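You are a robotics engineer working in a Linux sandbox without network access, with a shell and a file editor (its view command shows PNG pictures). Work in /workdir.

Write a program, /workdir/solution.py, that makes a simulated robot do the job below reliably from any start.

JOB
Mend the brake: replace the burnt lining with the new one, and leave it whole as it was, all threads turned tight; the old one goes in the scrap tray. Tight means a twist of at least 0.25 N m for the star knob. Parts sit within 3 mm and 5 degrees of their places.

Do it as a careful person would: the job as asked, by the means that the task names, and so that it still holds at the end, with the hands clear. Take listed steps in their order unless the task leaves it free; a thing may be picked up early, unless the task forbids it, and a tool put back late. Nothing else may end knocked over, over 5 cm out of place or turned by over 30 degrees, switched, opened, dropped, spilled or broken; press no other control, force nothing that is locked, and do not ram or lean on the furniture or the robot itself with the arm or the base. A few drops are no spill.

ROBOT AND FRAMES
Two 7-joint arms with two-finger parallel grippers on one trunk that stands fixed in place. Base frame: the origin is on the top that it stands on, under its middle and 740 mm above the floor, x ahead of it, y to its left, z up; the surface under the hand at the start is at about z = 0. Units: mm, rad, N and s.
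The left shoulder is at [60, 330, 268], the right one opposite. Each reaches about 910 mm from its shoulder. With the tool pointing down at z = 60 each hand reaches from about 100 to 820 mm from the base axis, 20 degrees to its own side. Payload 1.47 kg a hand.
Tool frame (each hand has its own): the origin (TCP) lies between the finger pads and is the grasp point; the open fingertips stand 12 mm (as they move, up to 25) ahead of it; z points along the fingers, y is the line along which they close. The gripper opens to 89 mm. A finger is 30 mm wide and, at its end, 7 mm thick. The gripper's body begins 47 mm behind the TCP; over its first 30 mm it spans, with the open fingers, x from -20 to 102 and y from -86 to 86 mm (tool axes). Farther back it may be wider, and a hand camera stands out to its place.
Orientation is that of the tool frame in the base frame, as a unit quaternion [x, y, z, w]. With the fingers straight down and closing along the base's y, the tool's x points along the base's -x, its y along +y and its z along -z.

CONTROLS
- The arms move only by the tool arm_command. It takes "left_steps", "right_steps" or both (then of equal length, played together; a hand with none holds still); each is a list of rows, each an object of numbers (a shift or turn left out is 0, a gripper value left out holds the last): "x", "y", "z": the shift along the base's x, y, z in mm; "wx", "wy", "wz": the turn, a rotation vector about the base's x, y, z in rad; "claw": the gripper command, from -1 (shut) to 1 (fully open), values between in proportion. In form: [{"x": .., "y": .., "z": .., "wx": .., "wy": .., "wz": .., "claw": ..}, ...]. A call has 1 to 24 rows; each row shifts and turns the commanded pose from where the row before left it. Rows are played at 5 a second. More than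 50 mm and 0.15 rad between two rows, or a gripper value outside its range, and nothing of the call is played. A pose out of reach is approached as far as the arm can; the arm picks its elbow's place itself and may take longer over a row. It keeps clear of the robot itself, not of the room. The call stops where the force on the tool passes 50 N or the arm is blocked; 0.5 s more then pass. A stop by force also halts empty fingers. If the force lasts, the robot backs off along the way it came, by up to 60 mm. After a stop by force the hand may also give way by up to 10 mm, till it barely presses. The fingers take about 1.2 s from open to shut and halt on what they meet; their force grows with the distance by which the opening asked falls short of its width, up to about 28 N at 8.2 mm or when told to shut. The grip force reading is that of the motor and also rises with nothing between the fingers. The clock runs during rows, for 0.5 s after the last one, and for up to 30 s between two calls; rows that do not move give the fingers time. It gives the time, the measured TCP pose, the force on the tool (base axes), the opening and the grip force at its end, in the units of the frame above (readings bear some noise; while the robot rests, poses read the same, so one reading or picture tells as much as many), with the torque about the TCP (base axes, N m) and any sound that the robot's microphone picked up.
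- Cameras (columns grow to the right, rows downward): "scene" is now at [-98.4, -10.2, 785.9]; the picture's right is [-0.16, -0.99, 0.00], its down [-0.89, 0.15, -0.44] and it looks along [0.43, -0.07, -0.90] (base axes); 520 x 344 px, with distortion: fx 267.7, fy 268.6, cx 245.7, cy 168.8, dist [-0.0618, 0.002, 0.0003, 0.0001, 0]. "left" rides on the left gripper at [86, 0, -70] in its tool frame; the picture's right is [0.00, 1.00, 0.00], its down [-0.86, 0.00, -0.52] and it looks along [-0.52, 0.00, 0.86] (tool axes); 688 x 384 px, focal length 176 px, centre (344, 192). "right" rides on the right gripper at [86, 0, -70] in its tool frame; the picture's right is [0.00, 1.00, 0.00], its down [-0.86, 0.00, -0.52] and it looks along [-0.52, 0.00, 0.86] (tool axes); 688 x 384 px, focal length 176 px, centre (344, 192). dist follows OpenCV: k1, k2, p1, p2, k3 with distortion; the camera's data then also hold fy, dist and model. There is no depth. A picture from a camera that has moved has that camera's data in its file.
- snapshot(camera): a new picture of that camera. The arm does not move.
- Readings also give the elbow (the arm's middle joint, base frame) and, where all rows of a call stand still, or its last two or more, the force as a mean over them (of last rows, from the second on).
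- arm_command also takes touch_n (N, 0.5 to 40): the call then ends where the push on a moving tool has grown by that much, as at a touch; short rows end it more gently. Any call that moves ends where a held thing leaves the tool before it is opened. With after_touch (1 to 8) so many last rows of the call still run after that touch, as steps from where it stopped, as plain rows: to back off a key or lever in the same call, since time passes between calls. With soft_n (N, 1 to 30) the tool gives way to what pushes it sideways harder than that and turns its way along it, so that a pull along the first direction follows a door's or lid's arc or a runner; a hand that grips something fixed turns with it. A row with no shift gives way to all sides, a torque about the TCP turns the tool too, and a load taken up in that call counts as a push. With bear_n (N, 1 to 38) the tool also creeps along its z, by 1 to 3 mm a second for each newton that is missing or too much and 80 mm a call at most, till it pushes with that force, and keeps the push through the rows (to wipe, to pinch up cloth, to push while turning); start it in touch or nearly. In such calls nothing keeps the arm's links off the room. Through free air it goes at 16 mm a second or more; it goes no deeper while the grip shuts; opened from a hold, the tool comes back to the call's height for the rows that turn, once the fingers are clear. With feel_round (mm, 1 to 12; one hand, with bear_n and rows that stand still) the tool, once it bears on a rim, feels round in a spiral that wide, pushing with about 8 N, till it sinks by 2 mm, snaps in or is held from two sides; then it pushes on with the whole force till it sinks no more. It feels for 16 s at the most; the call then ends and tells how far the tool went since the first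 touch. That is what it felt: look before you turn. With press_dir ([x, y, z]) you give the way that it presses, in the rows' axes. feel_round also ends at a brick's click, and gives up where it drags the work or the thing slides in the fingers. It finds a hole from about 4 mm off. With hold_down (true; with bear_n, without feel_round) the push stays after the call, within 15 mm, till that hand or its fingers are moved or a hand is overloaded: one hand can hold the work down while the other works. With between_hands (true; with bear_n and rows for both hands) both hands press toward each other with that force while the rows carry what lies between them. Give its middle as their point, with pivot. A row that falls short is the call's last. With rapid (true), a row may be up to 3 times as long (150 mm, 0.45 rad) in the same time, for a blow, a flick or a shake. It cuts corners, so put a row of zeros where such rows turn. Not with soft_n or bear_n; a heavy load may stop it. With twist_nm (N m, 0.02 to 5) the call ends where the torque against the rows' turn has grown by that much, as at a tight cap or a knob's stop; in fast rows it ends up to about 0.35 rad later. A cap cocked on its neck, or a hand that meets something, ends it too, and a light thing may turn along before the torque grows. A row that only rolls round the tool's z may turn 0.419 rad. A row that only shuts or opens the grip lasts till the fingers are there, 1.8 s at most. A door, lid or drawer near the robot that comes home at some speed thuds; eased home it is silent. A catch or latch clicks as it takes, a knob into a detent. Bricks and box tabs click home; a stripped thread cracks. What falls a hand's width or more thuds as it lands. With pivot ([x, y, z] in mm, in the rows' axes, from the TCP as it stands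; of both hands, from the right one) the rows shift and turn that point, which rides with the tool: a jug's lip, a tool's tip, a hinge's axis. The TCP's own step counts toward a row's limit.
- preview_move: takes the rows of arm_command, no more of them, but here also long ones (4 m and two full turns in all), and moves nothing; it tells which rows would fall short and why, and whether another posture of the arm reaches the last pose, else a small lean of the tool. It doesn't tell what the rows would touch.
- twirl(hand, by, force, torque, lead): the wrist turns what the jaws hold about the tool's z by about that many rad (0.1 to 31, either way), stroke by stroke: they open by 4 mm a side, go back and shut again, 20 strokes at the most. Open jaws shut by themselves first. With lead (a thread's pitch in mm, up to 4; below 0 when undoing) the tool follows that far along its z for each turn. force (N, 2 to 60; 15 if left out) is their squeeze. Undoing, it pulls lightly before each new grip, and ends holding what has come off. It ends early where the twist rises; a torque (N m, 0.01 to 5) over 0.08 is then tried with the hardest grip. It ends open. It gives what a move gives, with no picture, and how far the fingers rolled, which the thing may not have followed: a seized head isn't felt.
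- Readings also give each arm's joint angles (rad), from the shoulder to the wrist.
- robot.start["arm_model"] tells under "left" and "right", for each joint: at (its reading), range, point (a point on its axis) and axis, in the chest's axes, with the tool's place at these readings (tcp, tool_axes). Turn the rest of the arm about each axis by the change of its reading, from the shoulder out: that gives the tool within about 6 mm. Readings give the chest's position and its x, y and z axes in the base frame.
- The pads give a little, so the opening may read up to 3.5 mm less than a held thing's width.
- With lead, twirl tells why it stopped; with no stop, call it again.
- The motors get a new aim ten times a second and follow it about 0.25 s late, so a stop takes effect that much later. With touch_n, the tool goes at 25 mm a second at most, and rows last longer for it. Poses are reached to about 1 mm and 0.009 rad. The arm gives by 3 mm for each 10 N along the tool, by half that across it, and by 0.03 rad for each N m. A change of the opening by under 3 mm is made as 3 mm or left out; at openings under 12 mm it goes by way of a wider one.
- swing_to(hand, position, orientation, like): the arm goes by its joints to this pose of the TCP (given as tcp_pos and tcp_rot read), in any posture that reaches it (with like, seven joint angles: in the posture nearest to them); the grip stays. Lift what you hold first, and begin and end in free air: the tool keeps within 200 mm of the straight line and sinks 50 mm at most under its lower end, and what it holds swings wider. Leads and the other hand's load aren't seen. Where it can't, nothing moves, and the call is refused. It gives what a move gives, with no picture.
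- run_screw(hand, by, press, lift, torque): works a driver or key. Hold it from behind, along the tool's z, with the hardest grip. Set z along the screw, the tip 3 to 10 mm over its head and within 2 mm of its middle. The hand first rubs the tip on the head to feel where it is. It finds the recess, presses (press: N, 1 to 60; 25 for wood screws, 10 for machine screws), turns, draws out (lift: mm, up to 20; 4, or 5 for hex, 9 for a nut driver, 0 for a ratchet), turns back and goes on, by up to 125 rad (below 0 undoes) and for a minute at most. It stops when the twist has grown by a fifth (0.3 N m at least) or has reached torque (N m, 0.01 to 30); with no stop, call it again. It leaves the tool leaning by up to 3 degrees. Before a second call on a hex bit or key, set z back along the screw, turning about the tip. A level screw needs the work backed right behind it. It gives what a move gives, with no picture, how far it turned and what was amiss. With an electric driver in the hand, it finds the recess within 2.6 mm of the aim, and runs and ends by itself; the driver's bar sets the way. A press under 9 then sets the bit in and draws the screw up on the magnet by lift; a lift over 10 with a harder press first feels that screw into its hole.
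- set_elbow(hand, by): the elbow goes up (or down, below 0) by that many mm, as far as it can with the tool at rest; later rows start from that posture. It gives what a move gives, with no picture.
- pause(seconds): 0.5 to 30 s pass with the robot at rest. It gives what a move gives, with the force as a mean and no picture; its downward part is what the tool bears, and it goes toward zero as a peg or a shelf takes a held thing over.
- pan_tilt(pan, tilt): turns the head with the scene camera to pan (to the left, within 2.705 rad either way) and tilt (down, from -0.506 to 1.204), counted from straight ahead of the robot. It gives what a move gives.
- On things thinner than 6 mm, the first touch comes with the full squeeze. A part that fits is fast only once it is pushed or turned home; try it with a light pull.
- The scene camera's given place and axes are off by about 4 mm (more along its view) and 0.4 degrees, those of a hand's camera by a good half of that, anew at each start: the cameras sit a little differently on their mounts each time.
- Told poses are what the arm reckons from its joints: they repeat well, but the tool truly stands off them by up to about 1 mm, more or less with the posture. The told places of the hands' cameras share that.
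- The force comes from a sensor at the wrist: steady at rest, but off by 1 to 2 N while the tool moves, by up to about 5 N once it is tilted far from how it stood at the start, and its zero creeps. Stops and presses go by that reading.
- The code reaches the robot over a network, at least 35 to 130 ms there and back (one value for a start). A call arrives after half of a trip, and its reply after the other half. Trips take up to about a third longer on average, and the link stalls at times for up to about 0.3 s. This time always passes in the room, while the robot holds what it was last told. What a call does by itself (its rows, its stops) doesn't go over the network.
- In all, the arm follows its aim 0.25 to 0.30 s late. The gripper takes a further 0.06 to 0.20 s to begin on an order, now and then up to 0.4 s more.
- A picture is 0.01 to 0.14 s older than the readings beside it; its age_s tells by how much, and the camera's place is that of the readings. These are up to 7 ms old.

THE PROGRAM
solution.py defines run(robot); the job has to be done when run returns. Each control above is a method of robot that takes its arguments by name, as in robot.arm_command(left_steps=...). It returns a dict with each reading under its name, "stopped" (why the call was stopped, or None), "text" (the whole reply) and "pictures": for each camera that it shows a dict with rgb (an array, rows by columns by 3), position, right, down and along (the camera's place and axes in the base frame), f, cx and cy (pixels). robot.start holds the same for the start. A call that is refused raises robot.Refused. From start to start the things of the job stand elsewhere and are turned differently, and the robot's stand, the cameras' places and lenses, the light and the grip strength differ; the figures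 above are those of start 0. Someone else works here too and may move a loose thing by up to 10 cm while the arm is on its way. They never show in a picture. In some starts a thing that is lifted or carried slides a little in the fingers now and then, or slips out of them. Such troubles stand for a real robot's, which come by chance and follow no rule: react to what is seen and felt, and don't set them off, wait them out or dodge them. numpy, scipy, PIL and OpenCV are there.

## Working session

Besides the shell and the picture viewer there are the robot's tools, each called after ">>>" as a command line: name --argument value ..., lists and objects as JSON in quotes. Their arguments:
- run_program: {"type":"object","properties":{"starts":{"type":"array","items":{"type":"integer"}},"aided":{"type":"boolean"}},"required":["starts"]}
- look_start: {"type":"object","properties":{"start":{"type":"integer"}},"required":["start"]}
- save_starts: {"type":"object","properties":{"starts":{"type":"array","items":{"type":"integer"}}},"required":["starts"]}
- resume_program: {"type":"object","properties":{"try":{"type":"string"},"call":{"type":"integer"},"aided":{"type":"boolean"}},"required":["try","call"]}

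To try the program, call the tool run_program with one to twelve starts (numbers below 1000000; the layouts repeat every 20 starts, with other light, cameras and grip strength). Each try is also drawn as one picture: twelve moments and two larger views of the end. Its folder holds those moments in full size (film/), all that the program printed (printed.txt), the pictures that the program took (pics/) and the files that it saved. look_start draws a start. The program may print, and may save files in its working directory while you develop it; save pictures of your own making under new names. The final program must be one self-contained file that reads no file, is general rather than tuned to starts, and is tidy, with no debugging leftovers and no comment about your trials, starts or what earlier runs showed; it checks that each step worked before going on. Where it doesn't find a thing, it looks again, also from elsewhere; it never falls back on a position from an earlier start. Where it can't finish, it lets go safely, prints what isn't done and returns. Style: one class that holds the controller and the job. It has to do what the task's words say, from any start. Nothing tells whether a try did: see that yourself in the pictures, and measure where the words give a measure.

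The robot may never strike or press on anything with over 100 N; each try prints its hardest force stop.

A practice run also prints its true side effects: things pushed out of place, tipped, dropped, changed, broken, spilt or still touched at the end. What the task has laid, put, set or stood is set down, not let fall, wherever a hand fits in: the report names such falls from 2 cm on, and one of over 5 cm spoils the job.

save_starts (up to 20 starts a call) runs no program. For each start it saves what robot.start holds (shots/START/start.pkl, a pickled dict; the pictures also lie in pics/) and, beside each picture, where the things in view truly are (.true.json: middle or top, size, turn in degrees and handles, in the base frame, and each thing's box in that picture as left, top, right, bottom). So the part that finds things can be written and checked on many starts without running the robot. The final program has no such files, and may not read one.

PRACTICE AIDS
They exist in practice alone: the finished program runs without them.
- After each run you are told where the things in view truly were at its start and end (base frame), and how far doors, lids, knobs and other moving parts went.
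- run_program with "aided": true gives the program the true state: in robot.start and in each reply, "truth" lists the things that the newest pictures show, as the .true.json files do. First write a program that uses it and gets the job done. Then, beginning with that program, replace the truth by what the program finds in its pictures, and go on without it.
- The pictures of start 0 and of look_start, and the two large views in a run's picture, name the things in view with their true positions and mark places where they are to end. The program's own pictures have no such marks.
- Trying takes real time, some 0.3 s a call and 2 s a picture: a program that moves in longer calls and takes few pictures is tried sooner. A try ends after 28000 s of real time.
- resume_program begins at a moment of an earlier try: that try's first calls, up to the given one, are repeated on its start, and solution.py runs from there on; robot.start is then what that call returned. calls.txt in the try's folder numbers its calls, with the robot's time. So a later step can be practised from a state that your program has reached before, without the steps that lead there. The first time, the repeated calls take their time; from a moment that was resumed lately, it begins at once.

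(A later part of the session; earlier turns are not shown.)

```bash
cd /workdir; cat runs/006_start0/printed.txt | grep -vE "^(right_|chest|head)" | cut -c1-600
```

```text
a 4.0 [309.4, 100.3, 199.6] [0.2 0.1 0. ] F [-0.3, -0.1, 0.0] T [0.01, -0.02, 0.01] gap 88.8 0.0 j [1.244, -0.461, -0.461, 2.52, -0.23, 1.056, -2.199] None
zero 4.8 [309.5, 100.3, 199.9] [0. 0. 0.] F [-0.1, -0.1, 0.1] T [0.02, 0.01, 0.0] gap 88.8 0.1 j [1.243, -0.466, -0.461, 2.524, -0.232, 1.051, -2.199] None
zero 5.6 [309.5, 100.2, 200.0] [0. 0. 0.] F [-0.1, -0.2, 0.1] T [0.02, 0.01, 0.0] gap 88.8 0.0 j [1.243, -0.466, -0.461, 2.524, -0.232, 1.051, -2.199] None
x+.3 6.4 [309.5, 100.2, 199.9] [0. 0. 0.] F [-0.1, 0.0, 0.1] T [0.01, 0.0, 0.0] gap 88.8 0.2 j [1.243, -0.466, -0.461, 2.524, -0.232, 1.051, -2.199] None
x+.3 7.2 [310.7, 100.1, 199.7] [0. 0. 0.] F [-0.1, 0.1, 0.0] T [-0.02, 0.0, 0.0] gap 88.8 0.2 j [1.243, -0.463, -0.463, 2.52, -0.232, 1.051, -2.201] None
x+.3 8.1 [310.6, 100.1, 199.7] [0. 0. 0.] F [0.0, -0.1, 0.0] T [0.01, 0.01, 0.0] gap 88.8 0.1 j [1.243, -0.463, -0.463, 2.522, -0.232, 1.051, -2.201] None
x+.3 8.9 [310.6, 100.1, 199.7] [0. 0. 0.] F [-0.1, 0.0, 0.0] T [0.0, 0.01, 0.0] gap 88.8 0.2 j [1.243, -0.463, -0.463, 2.522, -0.232, 1.051, -2.201] None
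x-.3 9.7 [310.6, 100.1, 199.7] [0. 0. 0.] F [-0.1, 0.0, -0.1] T [-0.01, 0.0, 0.0] gap 88.8 0.0 j [1.243, -0.463, -0.463, 2.522, -0.232, 1.051, -2.201] None
x-.3 10.5 [310.6, 100.1, 199.7] [0. 0. 0.] F [-0.1, 0.0, 0.0] T [0.0, 0.0, 0.0] gap 88.8 0.0 j [1.243, -0.463, -0.463, 2.522, -0.232, 1.051, -2.201] None
x-.3 11.3 [310.6, 100.1, 199.7] [0. 0. 0.] F [-0.1, 0.1, 0.0] T [-0.01, 0.01, 0.0] gap 88.8 0.0 j [1.243, -0.463, -0.463, 2.522, -0.232, 1.051, -2.201] None
x-.3 12.1 [309.5, 100.2, 199.8] [0. 0. 0.] F [-0.1, 0.1, 0.1] T [-0.01, 0.01, 0.0] gap 88.8 0.0 j [1.243, -0.464, -0.461, 2.524, -0.232, 1.051, -2.199] None
down 13.2 [309.4, 100.3, 179.9] [0. 0. 0.] F [-0.1, 0.0, 0.3] T [-0.02, 0.01, 0.01] gap 88.8 0.1 j [1.243, -0.435, -0.473, 2.562, -0.232, 0.984, -2.204] None
up 14.2 [309.7, 100.4, 199.8] [-0.1 -0.1  0. ] F [0.1, -0.1, 0.1] T [0.02, 0.03, -0.01] gap 88.8 0.0 j [1.237, -0.464, -0.457, 2.524, -0.23, 1.049, -2.203] None
down 15.2 [309.6, 99.7, 179.8] [0. 0. 0.] F [-0.1, -0.3, 0.3] T [0.05, -0.01, 0.0] gap 88.8 0.1 j [1.237, -0.431, -0.469, 2.56, -0.23, 0.984, -2.206] None
up 16.2 [309.8, 100.6, 200.0] [-0.1 -0.1  0. ] F [-0.1, -0.2, 0.1] T [0.02, 0.0, 0.0] gap 88.8 0.1 j [1.264, -0.469, -0.48, 2.524, -0.244, 1.052, -2.19] None
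down 17.2 [309.6, 100.6, 179.6] [0. 0. 0.] F [0.1, -0.2, 0.2] T [0.02, 0.02, 0.0] gap 88.8 0.1 j [1.262, -0.44, -0.494, 2.562, -0.244, 0.986, -2.196] None
up 18.2 [309.8, 100.2, 200.1] [-0.1 -0.1  0. ] F [0.1, -0.3, -0.1] T [0.05, 0.03, 0.0] gap 88.8 0.0 j [1.258, -0.469, -0.475, 2.524, -0.241, 1.052, -2.192] None
corr 19.1 [309.8, 100.3, 199.8] [0. 0. 0.] F [0.2, -0.2, 0.0] T [0.03, 0.05, 0.0] gap 88.8 0.0 j [1.258, -0.468, -0.476, 2.524, -0.241, 1.052, -2.194] None
corr 19.9 [309.8, 100.3, 199.8] [0. 0. 0.] F [0.2, -0.2, 0.0] T [0.04, 0.04, 0.01] gap 88.8 0.0 j [1.258, -0.468, -0.476, 2.524, -0.241, 1.052, -2.194] None
corr 20.7 [310.4, 99.1, 199.8] [0. 0. 0.] F [0.2, 0.0, 0.1] T [0.0, 0.05, 0.0] gap 88.8 0.0 j [1.26, -0.463, -0.476, 2.519, -0.237, 1.051, -2.194] None
corr 21.5 [309.6, 100.3, 200.7] [0. 0. 0.] F [0.1, -0.1, -0.1] T [0.02, 0.03, 0.0] gap 88.8 0.1 j [1.258, -0.469, -0.475, 2.522, -0.239, 1.054, -2.194] None
corr 22.3 [310.8, 100.2, 199.4] [0. 0. 0.] F [0.3, 0.0, 0.2] T [-0.01, 0.05, 0.01] gap 88.8 0.1 j [1.258, -0.464, -0.478, 2.52, -0.239, 1.051, -2.196] None
rot 23.9 [310.6, 100.1, 199.6] [-1.000e-01 -1.000e-01  1.149e+02] F [0.3, -0.1, 0.1] T [0.01, 0.04, 0.01] gap 88.8 0.0 j [0.897, -0.415, -0.143, 2.525, -0.068, 1.028, -0.335] None
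back 25.6 [310.3, 100.4, 199.5] [ 0.2  0.1 -0.2] F [0.0, -0.1, 0.0] T [0.01, 0.0, 0.01] gap 88.8 0.0 j [1.248, -0.459, -0.466, 2.519, -0.232, 1.054, -2.204] None
rot 27.2 [310.6, 100.3, 199.3] [-0.000e+00  1.000e-01  1.147e+02] F [0.0, 0.1, 0.1] T [-0.01, 0.03, 0.0] gap 88.8 0.1 j [0.881, -0.415, -0.131, 2.527, -0.058, 1.026, -0.347] None
back 28.8 [310.4, 100.2, 199.6] [ 0.1 -0.1 -0.3] F [0.0, -0.2, 0.1] T [0.04, 0.0, 0.01] gap 88.8 0.1 j [1.262, -0.466, -0.478, 2.52, -0.243, 1.054, -2.197] None
rot 30.5 [310.9, 100.2, 199.6] [ 1.000e-01 -0.000e+00  1.148e+02] F [-0.1, 0.2, -0.2] T [-0.03, 0.0, 0.01] gap 88.8 0.0 j [0.899, -0.414, -0.147, 2.524, -0.066, 1.03, -0.34] None
back 32.2 [310.8, 100.1, 199.8] [ 0.   0.2 -0.2] F [0.2, -0.5, 0.3] T [0.06, 0.02, -0.01] gap 88.8 0.1 j [1.248, -0.459, -0.469, 2.519, -0.23, 1.054, -2.206] None
clock: 36.7
left_tcp_pos: [310.8, 100.2, 112.4]
left_tcp_rot: [-0.001, 1.0, 0.001, -0.001]
left_wrist_force: [0.0, -0.1, 0.2]
left_wrist_torque: [0.01, 0.01, 0.01]
left_finger_gap: 88.8
left_grasp_force: 0.0
left_joint angles: [1.255, -0.281, -0.525, 2.66, -0.208, 0.74, -2.241]
left_elbow: [73.0, 374.1, 561.9]
left joints allow a turn about the tool's z of: [1.396, -5.585]
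stopped stopped in row 3 (left hand): the force on the tool passed its limit at 71 N (the readings are from after the stop); the commanded pose is now the measured one
stopped stopped in row 7 (left hand): the force on the tool changed by as much as was asked; the commanded pose now lies on the row's line, as far along as the tool got
clock: 41.2
left_tcp_pos: [309.8, 100.9, 155.5]
left_tcp_rot: [-0.001, 1.0, 0.0, -0.002]
left_wrist_force: [-0.1, -0.3, 0.9]
left_wrist_torque: [0.04, 0.01, 0.0]
left_finger_gap: 0.0
left_grasp_force: 22.0
left_joint angles: [1.227, -0.386, -0.478, 2.602, -0.222, 0.901, -2.222]
left_elbow: [59.9, 401.0, 557.1]
left joints allow a turn about the tool's z of: [1.571, -6.283]
stops so far: 1, the hardest at 71 N
stopped in row 7 (left hand): the force on the tool changed by as much as was asked; the commanded pose now lies on the row's line, as far along as the tool got
clock: 42.2
left_tcp_pos: [309.8, 100.8, 155.6]
left_tcp_rot: [-0.001, 1.0, 0.0, -0.002]
left_wrist_force: [-0.1, 0.0, 0.6]
left_mean force: [-0.09, 0.0, 0.71]
left_wrist_torque: [0.04, 0.01, 0.0]
left_finger_gap: 0.0
left_grasp_force: 21.5
left_joint angles: [1.227, -0.387, -0.478, 2.604, -0.22, 0.899, -2.222]
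left_elbow: [59.9, 401.8, 556.8]
left joints allow a turn about the tool's z of: [1.571, -6.283]
stops so far: 1, the hardest at 71 N
up10 43.1 [309.8, 101.4, 165.3] [0.  0.1 0.1] F [0.4, -0.3, 0.1] T [0.05, 0.07, 0.0] gap 0.0 21.2 j [1.223, -0.407, -0.469, 2.588, -0.222, 0.934, -2.218] None
{'stopped': None, 'text': 'left hand would fall short: row 1 (row 1: the arm is stretched; short by 480.0 mm and 0.0 rad; no clear posture reaches the last pose from here)', 'left hand would fall short': 'row 1 (row 1: the arm is stretched; short by 480.0 mm and 0.0 rad; no clear posture reaches the last pose from here)', 'pictures': {}}
```

```bash
cd /workdir; cat > lib_explore.py <<'EOF'
import numpy as np, cv2, pickle
from scipy.spatial.transform import Rotation as Rot
DOWN = Rot.from_quat([0,1,0,0])
def down(yaw=0., pitch=0.):
    return Rot.from_euler('z',yaw)*Rot.from_euler('y',pitch)*DOWN
def tip(g): return float(np.interp(g,[0,16,28,38,46,52,56,64,75,89],[24.4,25.5,25.3,24.6,23.8,22.7,22,20.3,17.5,12.4]))
def claw(g): return float(np.clip(g/44.5-1,-1,1))
class Ex:
    def __init__(s, robot):
        s.r=robot; s.last=robot.start; s.n=0
        s.aim={h:s.pose(h) for h in ('left','right')}
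    def pose(s,h):
        return np.array(s.last[h+'_tcp_pos']), Rot.from_quat(s.last[h+'_tcp_rot'])
    def cmd(s,h,rows,**k):
        s.last=s.r.arm_command(**{h+'_steps':rows},**k)
        p,R=s.aim[h]
        for r in rows:
            p=p+[r.get(a,0) for a in 'xyz']; R=Rot.from_rotvec([r.get('w'+a,0) for a in 'xyz'])*R
        s.aim[h]=(p,R)
        if s.last['stopped'] or 'bear_n' in k or 'soft_n' in k:
            s.aim[h]=s.pose(h)
        if s.last['stopped']: print('   stopped:',s.last['stopped'][:150])
        return s.last
    def move(s,h,p,R=None,gap=None,step=40,wstep=0.14,**k):
        p0,R0=s.aim[h]
        R=R0 if R is None else R
        d=np.array(p,float)-p0; w=(R*R0.inv()).as_rotvec()
        n=int(max(1,np.ceil(np.linalg.norm(d)/step),np.ceil(np.linalg.norm(w)/wstep)))
        row=dict(zip(['x','y','z','wx','wy','wz'],map(float,np.r_[d,w]/n)))
        if gap is not None: row['claw']=claw(gap)
        while n>0:
            m=min(n,24); s.cmd(h,[dict(row) for _ in range(m)],**k); n-=m
            if s.last['stopped']: break
        return s.last
    def grip(s,h,g): return s.cmd(h,[dict(claw=claw(g))])
    def snap(s,c,name):
        r=s.r.snapshot(camera=c)
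        p=r['pictures'][c]
        pickle.dump(dict(pic=p,truth=r.get('truth'),read={k:v for k,v in s.last.items() if k not in('pictures','truth')}),open(name+'.pkl','wb'))
        return p
    def show(s,h,tag=''):
        l=s.last
        np.set_printoptions(suppress=True)
        print(tag,l['clock'],l[h+'_tcp_pos'],np.round(np.degrees((Rot.from_quat(l[h+'_tcp_rot'])*DOWN.inv()).as_euler('xyz')),1),'F',l[h+'_wrist_force'],'T',l[h+'_wrist_torque'],'gap',l[h+'_finger_gap'],l[h+'_grasp_force'])
def tr(e,only=None):
    r=e.last
    seen={}
    for t in r['truth']:
        if 'centre' in t: seen[(t['name'],tuple(t['centre']))]=(t['yaw'],t['tilt'],t['foot_top_z'])
    for k,v in seen.items():
        if k[0] not in('brake leaflet','scrap tray') and (only is None or k[0]==only): print('      ',k,v)
def extra(e):
    print([l for l in e.last['text'].split('\n') if not l.startswith(('left_','right_','chest','head','truth'))])
EOF
cat lib_explore.py > solution.py; cat >> solution.py <<'EOF'

def run(robot):
    e=Ex(robot)
    h='left'
    e.move('right',[300,-300,370])
    A=np.array([310,100.])
    e.move(h,[*A,200],down(),gap=62)
    z=141
    e.move(h,[*A,z],down(-0.3))
    for i in range(14):
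        e.grip(h,0)
        e.cmd(h,[dict(wz=np.pi/8,z=0.75/8)]*8); e.show(h,f'str{i}'); tr(e,'star knob')
        z+=0.75
        if i>=8:
            e.cmd(h,[dict(z=1)]*3,touch_n=4); e.show(h,' pull')
            if not e.last['stopped'] and e.last['left_wrist_force'][2]>-3: break
            e.move(h,[*A,z])
        e.grip(h,60)
        e.cmd(h,[dict(wz=-np.pi/8)]*8)
    e.move(h,[*A,165],step=10)
    e.cmd(h,[dict(wz=-(np.pi-0.3)/8)]*8)
    e.move(h,[*A,165],down());e.show(h,'knob up'); e.snap(h,'knob_held')
    def put(name,xy,zc,zrel):
        e.move(h,[*xy,zc],down())
        e.move(h,[*xy,zrel+10],down())
        e.snap(h,name+'_low')
        e.move(h,[*xy,zrel-4],step=2,touch_n=3); e.show(h,'put '+name)
        e.grip(h,70)
        e.move(h,[*xy,zrel+40]); e.snap(h,name+'_table')
        e.move(h,[xy[0]+60,xy[1],zrel+40]); e.snap(h,name+'_table2'); tr(e)
        e.move(h,[*xy,180]); e.move(h,[*A,180])
    put('knob',(380,300),165,34)
    for name,zt,w,xy,zc,zrel in [('spring',76.5,48,(300,300),165,24),('lining',65,52,(220,300),165,24),('disc',52.5,50,(300,380),165,24),('burnt',41,52,(358,-197),165,30)]:
        e.move(h,[A[0]+60,A[1],165],gap=66); e.snap(h,name+'_above')
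        e.move(h,[*A,165])
        e.move(h,[*A,zt+tip(w)],down()); e.snap(h,name+'_pre')
        e.grip(h,0); e.show(h,'grip '+name); e.snap(h,name+'_grip')
        e.move(h,[*A,zc],step=5,touch_n=8); e.show(h,'lift'); e.snap(h,name+'_held'); tr(e)
        put(name,xy,zc,zrel)
    e.move(h,[A[0]+60,A[1],165],gap=89); e.snap(h,'bare_above')
    e.move(h,[*A,140]); e.snap(h,'bare0')
    e.move(h,[*A,100]); e.snap(h,'bare1')
    e.move(h,[*A,100],down(1.2)); e.snap(h,'bare2')
    e.move(h,[*A,170],down(0))
EOF
```

```text
(no output)
```

>>> run_program --starts '[0]' --aided true

```text
start 0: the program ran to its end; ended at 215 s after 160 calls; force stops 6, the hardest at 72 N; side effects: none; picture: runs/007_start0/film.png
truly, at the start (base frame, mm): lining middle [195.0, 112.0, 6.0], turned 125.0 degrees; brake disc middle [310.0, 100.0, 58.0], turned -90.0 degrees; lining middle [322.0, 100.0, 69.0], turned -90.0 degrees; spring plate middle [310.0, 100.0, 91.0], turned -90.0 degrees; star knob middle [310.0, 100.0, 119.0], turned -90.0 degrees; burnt lining middle [322.0, 100.0, 46.0], turned -90.0 degrees; scrap top [358.0, -197.0, 4.0], turned -107.0 degrees; scrap tray middle [358.0, -197.0, 13.0], turned -107.0 degrees; brake leaflet middle [572.0, 149.0, 133.0], turned -103.0 degrees
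truly, at the end (base frame, mm): lining middle [195.0, 112.0, 6.0], turned 125.0 degrees; brake disc middle [360.0, -196.0, 22.0], turned -89.0 degrees; lining middle [240.0, 281.0, 6.0], turned -92.0 degrees; spring plate middle [300.0, 299.0, 16.0], turned -90.0 degrees; star knob middle [378.0, 300.0, 12.0], turned 102.0 degrees; burnt lining middle [371.0, -196.0, 10.0], turned -90.0 degrees; scrap top [358.0, -197.0, 4.0], turned -107.0 degrees; brake leaflet middle [572.0, 149.0, 133.0], turned -103.0 degrees; scrap tray middle [358.0, -197.0, 13.0], turned -107.0 degrees
.6] [-0.6 -0.6 -0.8] F [0.0, -0.6, 0.1] T [0.0, 0.06, 0.01] gap 9.7 28.2
   stopped: stopped in row 3 (left hand): the force on the tool passed its limit at 50 N (the readings are from after the stop); the commanded pose is now the mea
   stopped: stopped in row 2 (left hand): the force on the tool passed its limit at 72 N (the readings are from after the stop); the commanded pose is now the mea
       ('lining', (195.0, 112.0, 6.0)) (125.0, 0, [0.0, 11.0])
       ('brake disc', (310.0, 100.0, 58.0)) (-90.0, 0, [51.0, 64.0])
       ('lining', (240.0, 281.0, 6.0)) (-92.0, 0, [0.0, 11.0])
       ('spring plate', (300.0, 299.0, 16.0)) (-90.0, 0, [0.0, 32.0])
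       ('star knob', (378.0, 300.0, 12.0)) (102.0, 0, [0.0, 24.0])
       ('burnt lining', (321.0, 100.0, 46.0)) (-90.0, 0, [40.0, 51.0])
   stopped: stopped in row 2 (left hand): the force on the tool passed its limit at 50 N (the readings are from after the stop); the commanded pose is now the mea
   stopped: stopped in row 3 (left hand): the force on the tool passed its limit at 50 N (the readings are from after the stop); the commanded pose is now the mea
grip burnt 186.9 [310.1, 100.2, 69.9] [ 0.3  0.5 -0.5] F [-0.6, 0.4, 2.8] T [-0.11, 0.05, -0.01] gap 51.9 28.1
lift 191.6 [310.4, 100.8, 165.5] [ 0.3  0.3 -0.5] F [0.3, -0.2, -2.3] T [0.02, 0.05, -0.02] gap 51.9 26.9
       ('lining', (195.0, 112.0, 6.0)) (125.0, 0, [0.0, 11.0])
       ('brake disc', (311.0, 101.0, 153.0)) (-90.0, 0, [146.0, 160.0])
       ('lining', (240.0, 281.0, 6.0)) (-92.0, 0, [0.0, 11.0])
       ('spring plate', (300.0, 299.0, 16.0)) (-90.0, 0, [0.0, 32.0])
       ('star knob', (378.0, 300.0, 12.0)) (102.0, 0, [0.0, 24.0])
       ('burnt lining', (322.0, 101.0, 141.0)) (-90.0, 0, [135.0, 147.0])
   stopped: stopped in row 6 (left hand): the force on the tool changed by as much as was asked; the commanded pose now lies on the row's line, as far along as th
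put burnt 198.3 [358.9, -195.9, 34.2] [ 0.3 -0.3  0.1] F [0.1, 0.0, -1.9] T [0.01, 0.03, -0.01] gap 51.9 27.2
       ('lining', (195.0, 112.0, 6.0)) (125.0, 0, [0.0, 11.0])
       ('brake disc', (360.0, -196.0, 22.0)) (-89.0, 0, [15.0, 28.0])
       ('lining', (240.0, 281.0, 6.0)) (-92.0, 0, [0.0, 11.0])
       ('spring plate', (300.0, 299.0, 16.0)) (-90.0, 0, [0.0, 32.0])
       ('star knob', (378.0, 300.0, 12.0)) (102.0, 0, [0.0, 24.0])
       ('burnt lining', (371.0, -196.0, 10.0)) (-90.0, 0, [4.0, 15.0])
       ('four pack', (705.0, -520.0, 51.0)) (-93.0, 0, [0.0, 102.0])
```

```bash
cd /workdir; cat runs/007_start0/printed.txt | cut -c1-200
```

```text
str0 9.5 [311.0, 99.7, 141.6] [  0.    0.  163.1] F [2.9, -0.6, 0.2] T [0.05, 0.01, -0.03] gap 45.2 26.8
       ('star knob', (310.0, 100.0, 120.0)) (85.0, 0, [108.0, 132.0])
str1 17.3 [310.5, 99.9, 142.5] [ -0.    0.1 163. ] F [2.9, -0.8, 0.1] T [0.03, 0.04, -0.02] gap 45.2 27.2
       ('star knob', (310.0, 100.0, 120.0)) (-95.0, 0, [108.0, 132.0])
str2 24.9 [310.8, 99.8, 143.3] [ -0.1  -0.  163.1] F [2.8, -0.8, 0.2] T [0.01, 0.01, -0.04] gap 45.2 27.7
       ('star knob', (310.0, 100.0, 121.0)) (86.0, 0, [109.0, 133.0])
str3 32.5 [311.0, 99.4, 144.4] [ -0.1  -0.  163.2] F [2.5, -0.4, 0.4] T [0.03, 0.02, 0.01] gap 45.2 26.9
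       ('star knob', (310.0, 100.0, 122.0)) (-93.0, 0, [110.0, 134.0])
str4 40.1 [311.0, 99.6, 144.8] [ -0.    0.1 163.2] F [2.7, -0.4, 0.3] T [0.02, 0.02, -0.03] gap 45.2 27.4
       ('star knob', (310.0, 100.0, 123.0)) (87.0, 0, [111.0, 135.0])
str5 48.0 [310.7, 99.8, 145.8] [ -0.1   0.1 163.2] F [2.8, -0.8, 0.2] T [0.01, -0.17, -0.03] gap 45.6 26.7
       ('star knob', (310.0, 100.0, 123.0)) (-93.0, 0, [111.0, 135.0])
str6 55.0 [310.8, 99.8, 146.4] [  0.1   0.1 163.1] F [2.6, -0.6, 0.0] T [0.04, 0.01, -0.04] gap 45.6 26.5
       ('star knob', (310.0, 100.0, 124.0)) (88.0, 0, [112.0, 136.0])
str7 62.7 [310.9, 99.8, 147.6] [ -0.    0.2 163.2] F [2.6, -0.2, 0.1] T [0.01, 0.02, 0.0] gap 45.6 26.9
       ('star knob', (310.0, 100.0, 125.0)) (-92.0, 0, [113.0, 137.0])
str8 70.4 [310.3, 99.9, 147.9] [ -0.    0.1 163.1] F [2.9, -0.2, 0.0] T [0.04, 0.01, -0.04] gap 45.6 27.0
       ('star knob', (310.0, 100.0, 126.0)) (88.0, 0, [114.0, 138.0])
   stopped: stopped in row 3 (left hand): the force on the tool changed by as much as was asked; the commanded pose now lies on the row's line, as far along as th
 pull 71.6 [310.3, 99.9, 147.9] [ -0.    0.1 163.2] F [0.4, -0.1, 0.1] T [0.02, 0.02, 0.02] gap 45.6 27.4
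str9 80.2 [310.7, 99.7, 148.7] [ -0.1   0.5 163.1] F [4.8, -0.7, -0.1] T [0.03, -0.04, -0.02] gap 45.6 26.9
       ('star knob', (310.0, 100.0, 126.0)) (-92.0, 0, [114.0, 138.0])
   stopped: stopped in row 3 (left hand): the force on the tool changed by as much as was asked; the commanded pose now lies on the row's line, as far along as th
 pull 81.6 [310.7, 99.7, 148.7] [  0.    0.5 163.3] F [3.1, -1.0, -0.1] T [0.03, -0.03, -0.02] gap 45.6 26.8
str10 90.4 [311.3, 99.5, 149.9] [  0.3   0.4 163.6] F [5.5, -1.7, 0.3] T [-0.02, -0.14, 0.01] gap 45.6 28.0
       ('star knob', (310.0, 100.0, 128.0)) (89.0, 1, [116.0, 140.0])
   stopped: stopped in row 3 (left hand): the force on the tool changed by as much as was asked; the commanded pose now lies on the row's line, as far along as th
 pull 91.8 [309.7, 100.3, 151.7] [  0.2   0.1 163.3] F [0.0, -0.1, 0.4] T [0.0, 0.05, 0.01] gap 45.6 27.3
str11 100.5 [311.0, 99.6, 150.5] [  0.1   0.1 163.3] F [4.7, -0.2, 0.2] T [-0.02, -0.1, 0.01] gap 45.6 27.4
       ('star knob', (310.0, 100.0, 128.0)) (-92.0, 0, [116.0, 141.0])
 pull 101.7 [308.9, 100.0, 153.2] [  0.1  -0.3 162.9] F [0.1, -0.1, -0.3] T [0.02, 0.02, 0.0] gap 45.2 27.0
knob up 105.8 [309.1, 100.2, 165.1] [-0.2 -0.2 -0.3] F [0.2, -0.1, -0.4] T [0.01, 0.05, 0.01] gap 45.2 27.4
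   stopped: stopped in row 6 (left hand): the force on the tool changed by as much as was asked; the commanded pose now lies on the row's line, as far along as th
put knob 111.2 [379.0, 300.2, 35.2] [-0.1 -0.2 -0.3] F [0.4, 0.1, 0.9] T [0.02, 0.0, 0.0] gap 45.2 27.1
       ('lining', (195.0, 112.0, 6.0)) (125.0, 0, [0.0, 11.0])
       ('brake disc', (310.0, 100.0, 58.0)) (-90.0, 0, [51.0, 64.0])
       ('lining', (321.0, 100.0, 70.0)) (-90.0, 0, [64.0, 75.0])
       ('spring plate', (310.0, 100.0, 91.0)) (-90.0, 0, [75.0, 107.0])
       ('star knob', (378.0, 300.0, 12.0)) (102.0, 0, [0.0, 24.0])
       ('burnt lining', (322.0, 100.0, 46.0)) (-90.0, 0, [40.0, 51.0])
       ('wrapped toilet roll', (742.0, 630.0, 49.0)) (-5.0, 0, [0.0, 98.0])
grip spring 124.9 [309.3, 100.5, 100.2] [-0.2 -0.2 -0.1] F [0.4, -0.3, 0.2] T [0.05, 0.05, 0.0] gap 48.0 27.6
lift 128.6 [309.5, 100.0, 164.1] [-0.2 -0.2 -0.1] F [0.1, 0.0, -1.5] T [-0.01, 0.02, 0.01] gap 48.0 26.9
       ('lining', (195.0, 112.0, 6.0)) (125.0, 0, [0.0, 11.0])
       ('brake disc', (310.0, 100.0, 58.0)) (-90.0, 0, [51.0, 64.0])
       ('lining', (322.0, 100.0, 70.0)) (-90.0, 0, [64.0, 75.0])
       ('spring plate', (309.0, 100.0, 155.0)) (-90.0, 0, [139.0, 171.0])
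       ('star knob', (378.0, 300.0, 12.0)) (102.0, 0, [0.0, 24.0])
       ('burnt lining', (321.0, 100.0, 46.0)) (-90.0, 0, [40.0, 51.0])
   stopped: stopped in row 7 (left hand): the force on the tool changed by as much as was asked; the commanded pose now lies on the row's line, as far along as th
put spring 134.7 [300.3, 299.1, 25.3] [ 0.   0.  -0.2] F [0.2, -0.3, -1.5] T [0.03, 0.02, 0.01] gap 48.0 27.5
       ('lining', (195.0, 112.0, 6.0)) (125.0, 0, [0.0, 11.0])
       ('brake disc', (310.0, 100.0, 58.0)) (-90.0, 0, [51.0, 64.0])
       ('lining', (322.0, 100.0, 70.0)) (-90.0, 0, [64.0, 75.0])
       ('spring plate', (300.0, 299.0, 16.0)) (-90.0, 0, [0.0, 32.0])
       ('star knob', (378.0, 300.0, 12.0)) (102.0, 0, [0.0, 24.0])
       ('burnt lining', (321.0, 100.0, 46.0)) (-90.0, 0, [40.0, 51.0])
grip lining 147.6 [309.4, 101.3, 87.2] [0.  0.1 0.1] F [0.0, 0.0, 0.1] T [0.01, 0.01, 0.0] gap 51.9 27.3
lift 151.5 [309.3, 100.9, 164.2] [0.  0.1 0.1] F [0.1, 0.0, -0.6] T [-0.01, 0.04, 0.0] gap 51.9 27.7
       ('lining', (195.0, 112.0, 6.0)) (125.0, 0, [0.0, 11.0])
       ('brake disc', (310.0, 100.0, 58.0)) (-90.0, 0, [51.0, 64.0])
       ('lining', (322.0, 101.0, 147.0)) (-91.0, 0, [141.0, 152.0])
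       ('spring plate', (300.0, 299.0, 16.0)) (-90.0, 0, [0.0, 32.0])
       ('star knob', (378.0, 300.0, 12.0)) (102.0, 0, [0.0, 24.0])
       ('burnt lining', (321.0, 100.0, 46.0)) (-90.0, 0, [40.0, 51.0])
put lining 157.2 [228.1, 281.2, 36.5] [0.  0.  0.1] F [0.1, -0.4, -0.6] T [0.06, 0.02, 0.0] gap 51.9 27.2
       ('lining', (195.0, 112.0, 6.0)) (125.0, 0, [0.0, 11.0])
       ('brake disc', (310.0, 100.0, 58.0)) (-90.0, 0, [51.0, 64.0])
       ('lining', (240.0, 281.0, 6.0)) (-92.0, 0, [0.0, 11.0])
       ('spring plate', (300.0, 299.0, 16.0)) (-90.0, 0, [0.0, 32.0])
       ('star knob', (378.0, 300.0, 12.0)) (102.0, 0, [0.0, 24.0])
       ('burnt lining', (321.0, 100.0, 46.0)) (-90.0, 0, [40.0, 51.0])
grip disc 170.6 [318.4, 98.5, 93.8] [2.3 0.9 0.6] F [0.2, 41.6, 20.8] T [1.01, 0.07, -0.38] gap 14.4 28.1
   stopped: stopped in row 3 (left hand): the force on the tool changed by as much as was asked; the commanded pose now lies on the row's line, as far along as th
lift 171.9 [318.3, 99.0, 95.2] [1.8 0.8 0.4] F [-1.6, 2.7, 4.0] T [-0.3, -0.05, -0.18] gap 11.6 28.1
       ('lining', (195.0, 112.0, 6.0)) (125.0, 0, [0.0, 11.0])
       ('brake disc', (310.0, 100.0, 58.0)) (-90.0, 0, [51.0, 64.0])
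       ('lining', (240.0, 281.0, 6.0)) (-92.0, 0, [0.0, 11.0])
       ('spring plate', (300.0, 299.0, 16.0)) (-90.0, 0, [0.0, 32.0])
       ('star knob', (378.0, 300.0, 12.0)) (102.0, 0, [0.0, 24.0])
       ('burnt lining', (321.0, 100.0, 46.0)) (-90.0, 0, [40.0, 51.0])
   stopped: stopped in row 2 (left hand): the force on the tool passed its limit at 50 N (the readings are from after the stop); the commanded pose is now the mea
   stopped: stopped in row 2 (left hand): the force on the tool passed its limit at 64 N (the readings are from after the stop); the commanded pose is now the mea
   stopped: stopped in row 1 (left hand): the force on the tool changed by as much as was asked; the commanded pose now lies on the row's line, as far along as th
put disc 174.8 [318.3, 100.0, 96.6] [-0.6 -0.6 -0.8] F [0.0, -0.6, 0.1] T [0.0, 0.06, 0.01] gap 9.7 28.2
   stopped: stopped in row 3 (left hand): the force on the tool passed its limit at 50 N (the readings are from after the stop); the commanded pose is now the mea
   stopped: stopped in row 2 (left hand): the force on the tool passed its limit at 72 N (the readings are from after the stop); the commanded pose is now the mea
       ('lining', (195.0, 112.0, 6.0)) (125.0, 0, [0.0, 11.0])
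       ('brake disc', (310.0, 100.0, 58.0)) (-90.0, 0, [51.0, 64.0])
       ('lining', (240.0, 281.0, 6.0)) (-92.0, 0, [0.0, 11.0])
       ('spring plate', (300.0, 299.0, 16.0)) (-90.0, 0, [0.0, 32.0])
       ('star knob', (378.0, 300.0, 12.0)) (102.0, 0, [0.0, 24.0])
       ('burnt lining', (321.0, 100.0, 46.0)) (-90.0, 0, [40.0, 51.0])
   stopped: stopped in row 2 (left hand): the force on the tool passed its limit at 50 N (the readings are from after the stop); the commanded pose is now the mea
   stopped: stopped in row 3 (left hand): the force on the tool passed its limit at 50 N (the readings are from after the stop); the commanded pose is now the mea
grip burnt 186.9 [310.1, 100.2, 69.9] [ 0.3  0.5 -0.5] F [-0.6, 0.4, 2.8] T [-0.11, 0.05, -0.01] gap 51.9 28.1
lift 191.6 [310.4, 100.8, 165.5] [ 0.3  0.3 -0.5] F [0.3, -0.2, -2.3] T [0.02, 0.05, -0.02] gap 51.9 26.9
       ('lining', (195.0, 112.0, 6.0)) (125.0, 0, [0.0, 11.0])
       ('brake disc', (311.0, 101.0, 153.0)) (-90.0, 0, [146.0, 160.0])
       ('lining', (240.0, 281.0, 6.0)) (-92.0, 0, [0.0, 11.0])
       ('spring plate', (300.0, 299.0, 16.0)) (-90.0, 0, [0.0, 32.0])
       ('star knob', (378.0, 300.0, 12.0)) (102.0, 0, [0.0, 24.0])
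       ('burnt lining', (322.0, 101.0, 141.0)) (-90.0, 0, [135.0, 147.0])
   stopped: stopped in row 6 (left hand): the force on the tool changed by as much as was asked; the commanded pose now lies on the row's line, as far along as th
put burnt 198.3 [358.9, -195.9, 34.2] [ 0.3 -0.3  0.1] F [0.1, 0.0, -1.9] T [0.01, 0.03, -0.01] gap 51.9 27.2
       ('lining', (195.0, 112.0, 6.0)) (125.0, 0, [0.0, 11.0])
       ('brake disc', (360.0, -196.0, 22.0)) (-89.0, 0, [15.0, 28.0])
       ('lining', (240.0, 281.0, 6.0)) (-92.0, 0, [0.0, 11.0])
       ('spring plate', (300.0, 299.0, 16.0)) (-90.0, 0, [0.0, 32.0])
       ('star knob', (378.0, 300.0, 12.0)) (102.0, 0, [0.0, 24.0])
       ('burnt lining', (371.0, -196.0, 10.0)) (-90.0, 0, [4.0, 15.0])
       ('four pack', (705.0, -520.0, 51.0)) (-93.0, 0, [0.0, 102.0])
```

```bash
cd /workdir; cat > mont.py <<'EOF'
import pickle,sys,numpy as np,cv2
def load(f): return pickle.load(open(f,'rb'))
def mont(ims,cols,out,scale=1):
    h=max(i.shape[0] for i in ims); w=max(i.shape[1] for i in ims)
    ims=[np.pad(i,((0,h-i.shape[0]),(0,w-i.shape[1]),(0,0))) for i in ims]
    while len(ims)%cols: ims.append(np.zeros_like(ims[0]))
    m=np.vstack([np.hstack(ims[i:i+cols]) for i in range(0,len(ims),cols)])
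    if scale!=1: m=cv2.resize(m,None,fx=scale,fy=scale,interpolation=cv2.INTER_CUBIC)
    cv2.imwrite(out,m[:,:,::-1])
EOF
python3 -c "
from mont import *
d='runs/007_start0/'
g=lambda n,y0:load(d+n+'.pkl')['pic']['rgb'][::-1,::-1][y0:y0+200,244:444]
mont([g('bare_above',184),g('bare0',110),g('bare1',80),g('bare2',80),g('lining_above',184),g('disc_above',184)],3,'tmp/a.png',3)
mont([g('spring_held',70),g('lining_held',70),g('burnt_held',70),g('spring_table',110),g('knob_table',110),g('lining_grip',70)],3,'tmp/b.png',3)
"
```

```text
(no output)
```

View /workdir/tmp/a.png

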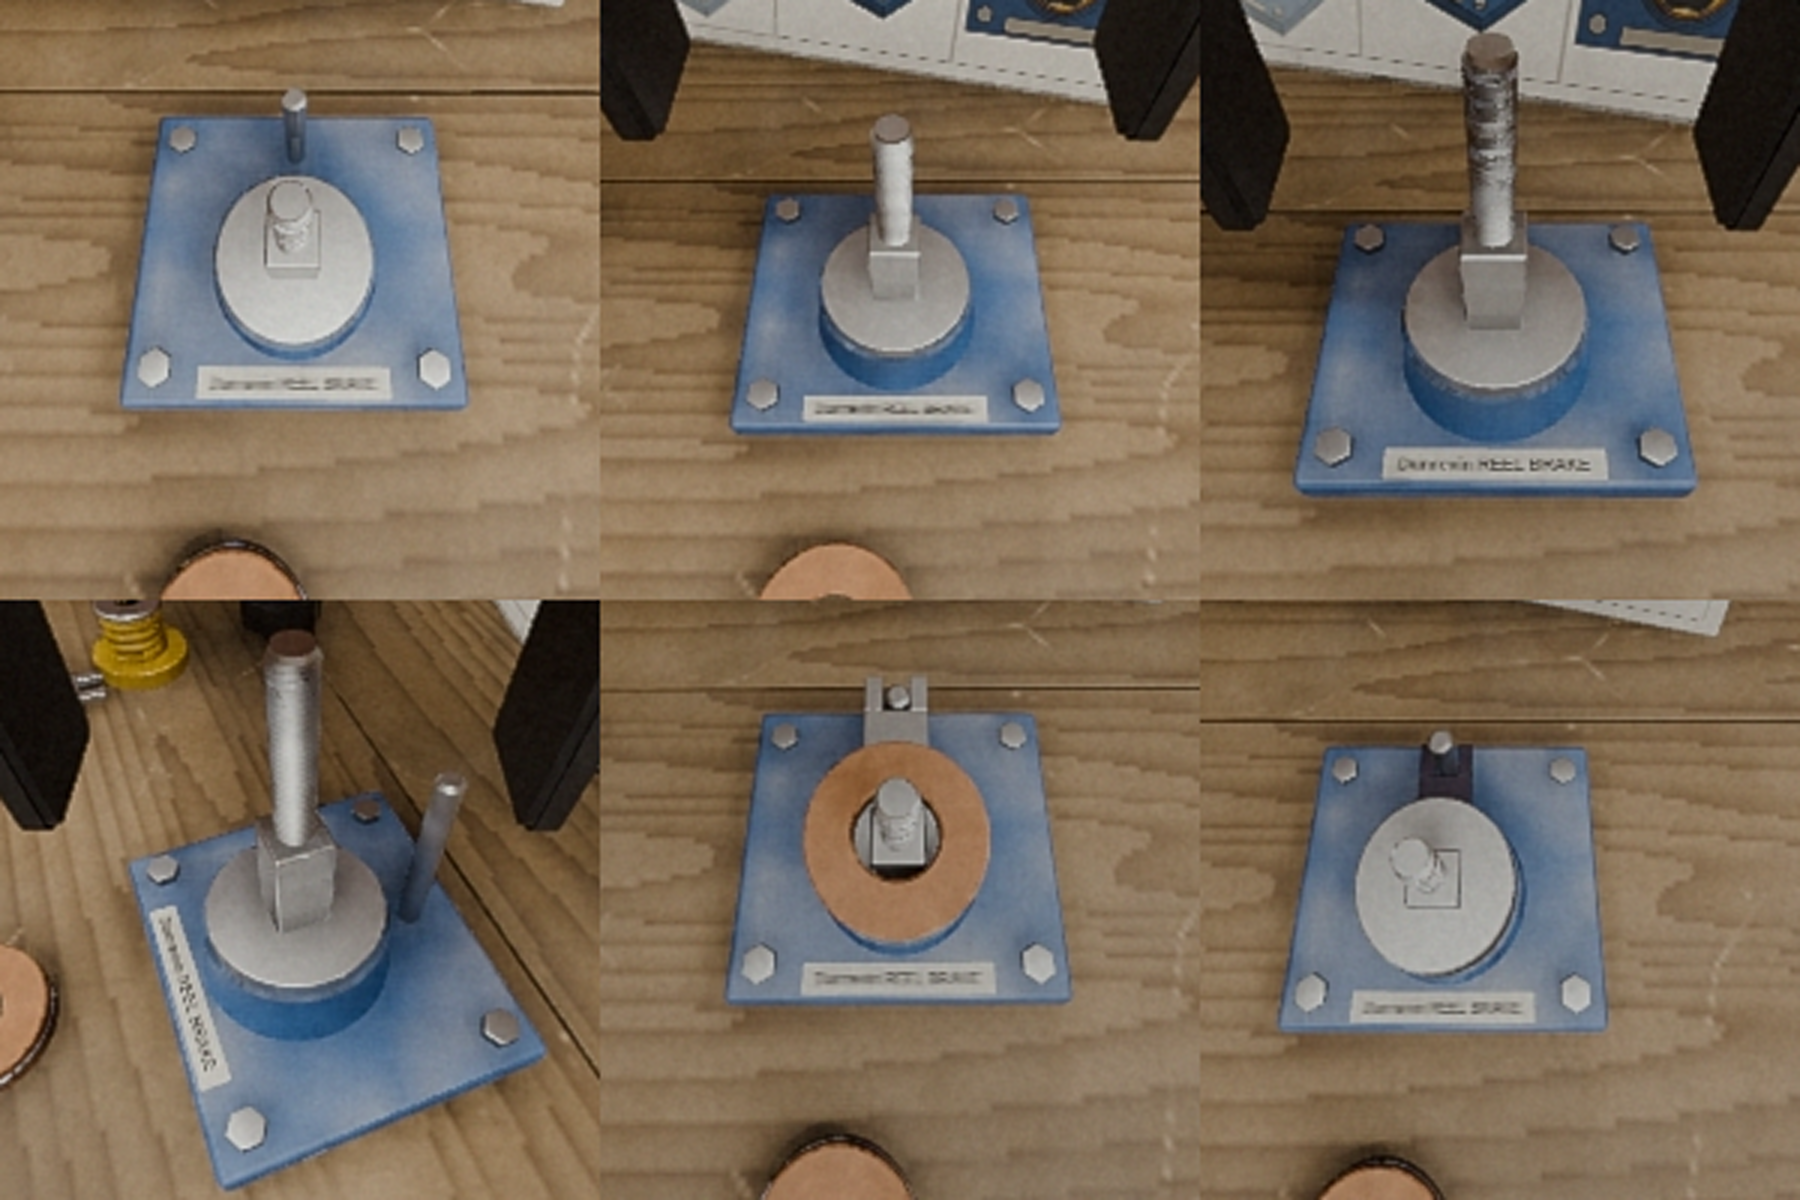

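View /workdir/tmp/b.png

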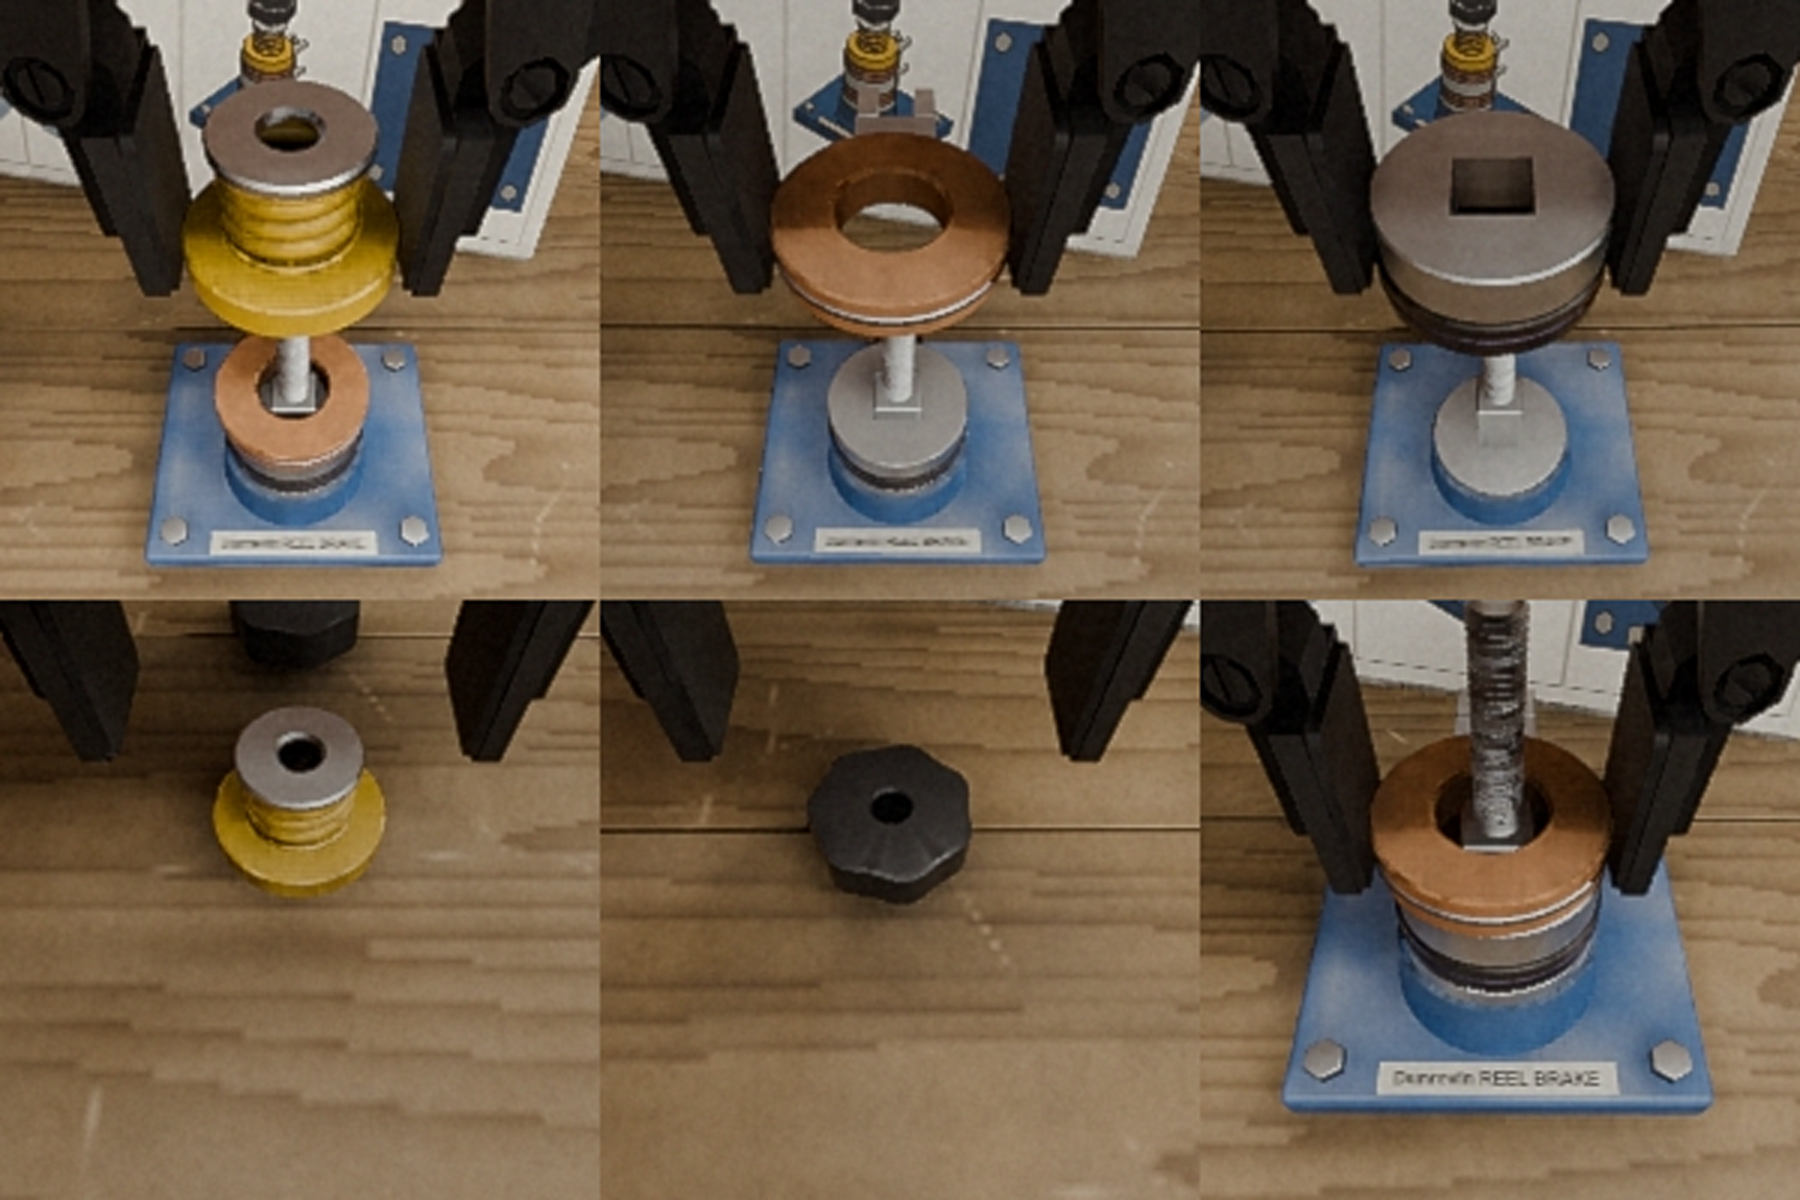

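```bash
cd /workdir; cat > ba0.py <<'EOF'
from mont import *
import glob
from scipy.spatial.transform import Rotation as Rot
from scipy.optimize import least_squares
np.set_printoptions(suppress=True,precision=2,linewidth=150)
fs=sorted(glob.glob('runs/007_start0/*.pkl'))+sorted(glob.glob('runs/002_start0/br*.pkl'))+sorted(glob.glob('runs/003_start0/br*.pkl'))
V=[]
for f in fs:
    d=load(f); p=d['pic']; r=d['read']
    Rc=np.c_[p['right'],p['down'],p['along']]; t=np.array(p['position'])
    Rt=Rot.from_quat(r['left_tcp_rot']); pt=np.array(r['left_tcp_pos'])
    V.append((f,p['rgb'],Rc,t,p['f']))
    print(f[-22:],Rt.inv().apply(t-pt),np.degrees((Rt.inv()*Rot.from_matrix(Rc)).as_euler('ZYX')))
def proj(v,P,c=np.zeros(6)):
    q=(P-v[3])@v[2]; q=Rot.from_rotvec(c[3:]).inv().apply(q-c[:3])
    return np.c_[q[:,0]/q[:,2]*v[4]+343.5,q[:,1]/q[:,2]*v[4]+191.5]
def ortho(v,z,cx,cy,half,s,c=np.zeros(6)):
    g=np.arange(-half,half,1/s)+0.5/s
    X,Y=np.meshgrid(cx-g,cy-g,indexing='ij')
    uv=proj(v,np.c_[X.ravel(),Y.ravel(),np.full(X.size,z)],c).astype(np.float32).reshape(*X.shape,2)
    return cv2.remap(v[1],uv[...,0],uv[...,1],cv2.INTER_CUBIC)
if __name__=='__main__':
    n={v[0].split('/')[-1][:-4]:v for v in V}
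    ims=[]
    for k in ['bare_above','bare1','bare2']:
        o=ortho(n[k],10,310,100,75,4).copy()
        for i in range(-70,71,10):
            a=int((75+i)*4); o[a,::3]=(255,0,0) if i else (0,255,0); o[::3,a]=(255,0,0) if i else (0,255,0)
        ims.append(o)
    mont(ims,3,'tmp/a.png')
EOF
python3 ba0.py | awk 'NR%3==0'
```

```text
s/007_start0/bare2.pkl [ 85.58  -0.03 -69.9 ] [ 90.07  -0.06 -31.31]
_start0/burnt_grip.pkl [ 86.37   0.54 -70.31] [ 90.1    0.01 -31.26]
7_start0/burnt_pre.pkl [ 86.17   0.35 -70.11] [ 90.09   0.02 -31.19]
_start0/disc_above.pkl [ 85.78   0.37 -70.16] [ 90.07   0.08 -31.31]
07_start0/disc_low.pkl [ 86.12   0.4  -69.78] [ 90.09   0.05 -31.27]
start0/disc_table2.pkl [ 86.13   0.49 -70.2 ] [ 90.     0.01 -31.25]
_start0/knob_table.pkl [ 86.18   0.2  -70.12] [ 90.09   0.07 -31.22]
start0/lining_grip.pkl [ 86.34   0.27 -70.33] [ 90.07   0.02 -31.31]
_start0/lining_pre.pkl [ 86.34   0.15 -70.33] [ 89.99   0.07 -31.3 ]
tart0/spring_above.pkl [ 86.03   0.5  -70.05] [ 90.09   0.09 -31.22]
_start0/spring_low.pkl [ 86.1   -0.04 -69.9 ] [ 90.     0.02 -31.21]
art0/spring_table2.pkl [ 86.14   0.36 -69.93] [ 90.     0.07 -31.31]Traceback (most recent call last):
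  File "/workdir/ba0.py", line 11, in <module>
    Rt=Rot.from_quat(r['left_tcp_rot']); pt=np.array(r['left_tcp_pos'])
                     ~^^^^^^^^^^^^^^^^
KeyError: 'left_tcp_rot'
```

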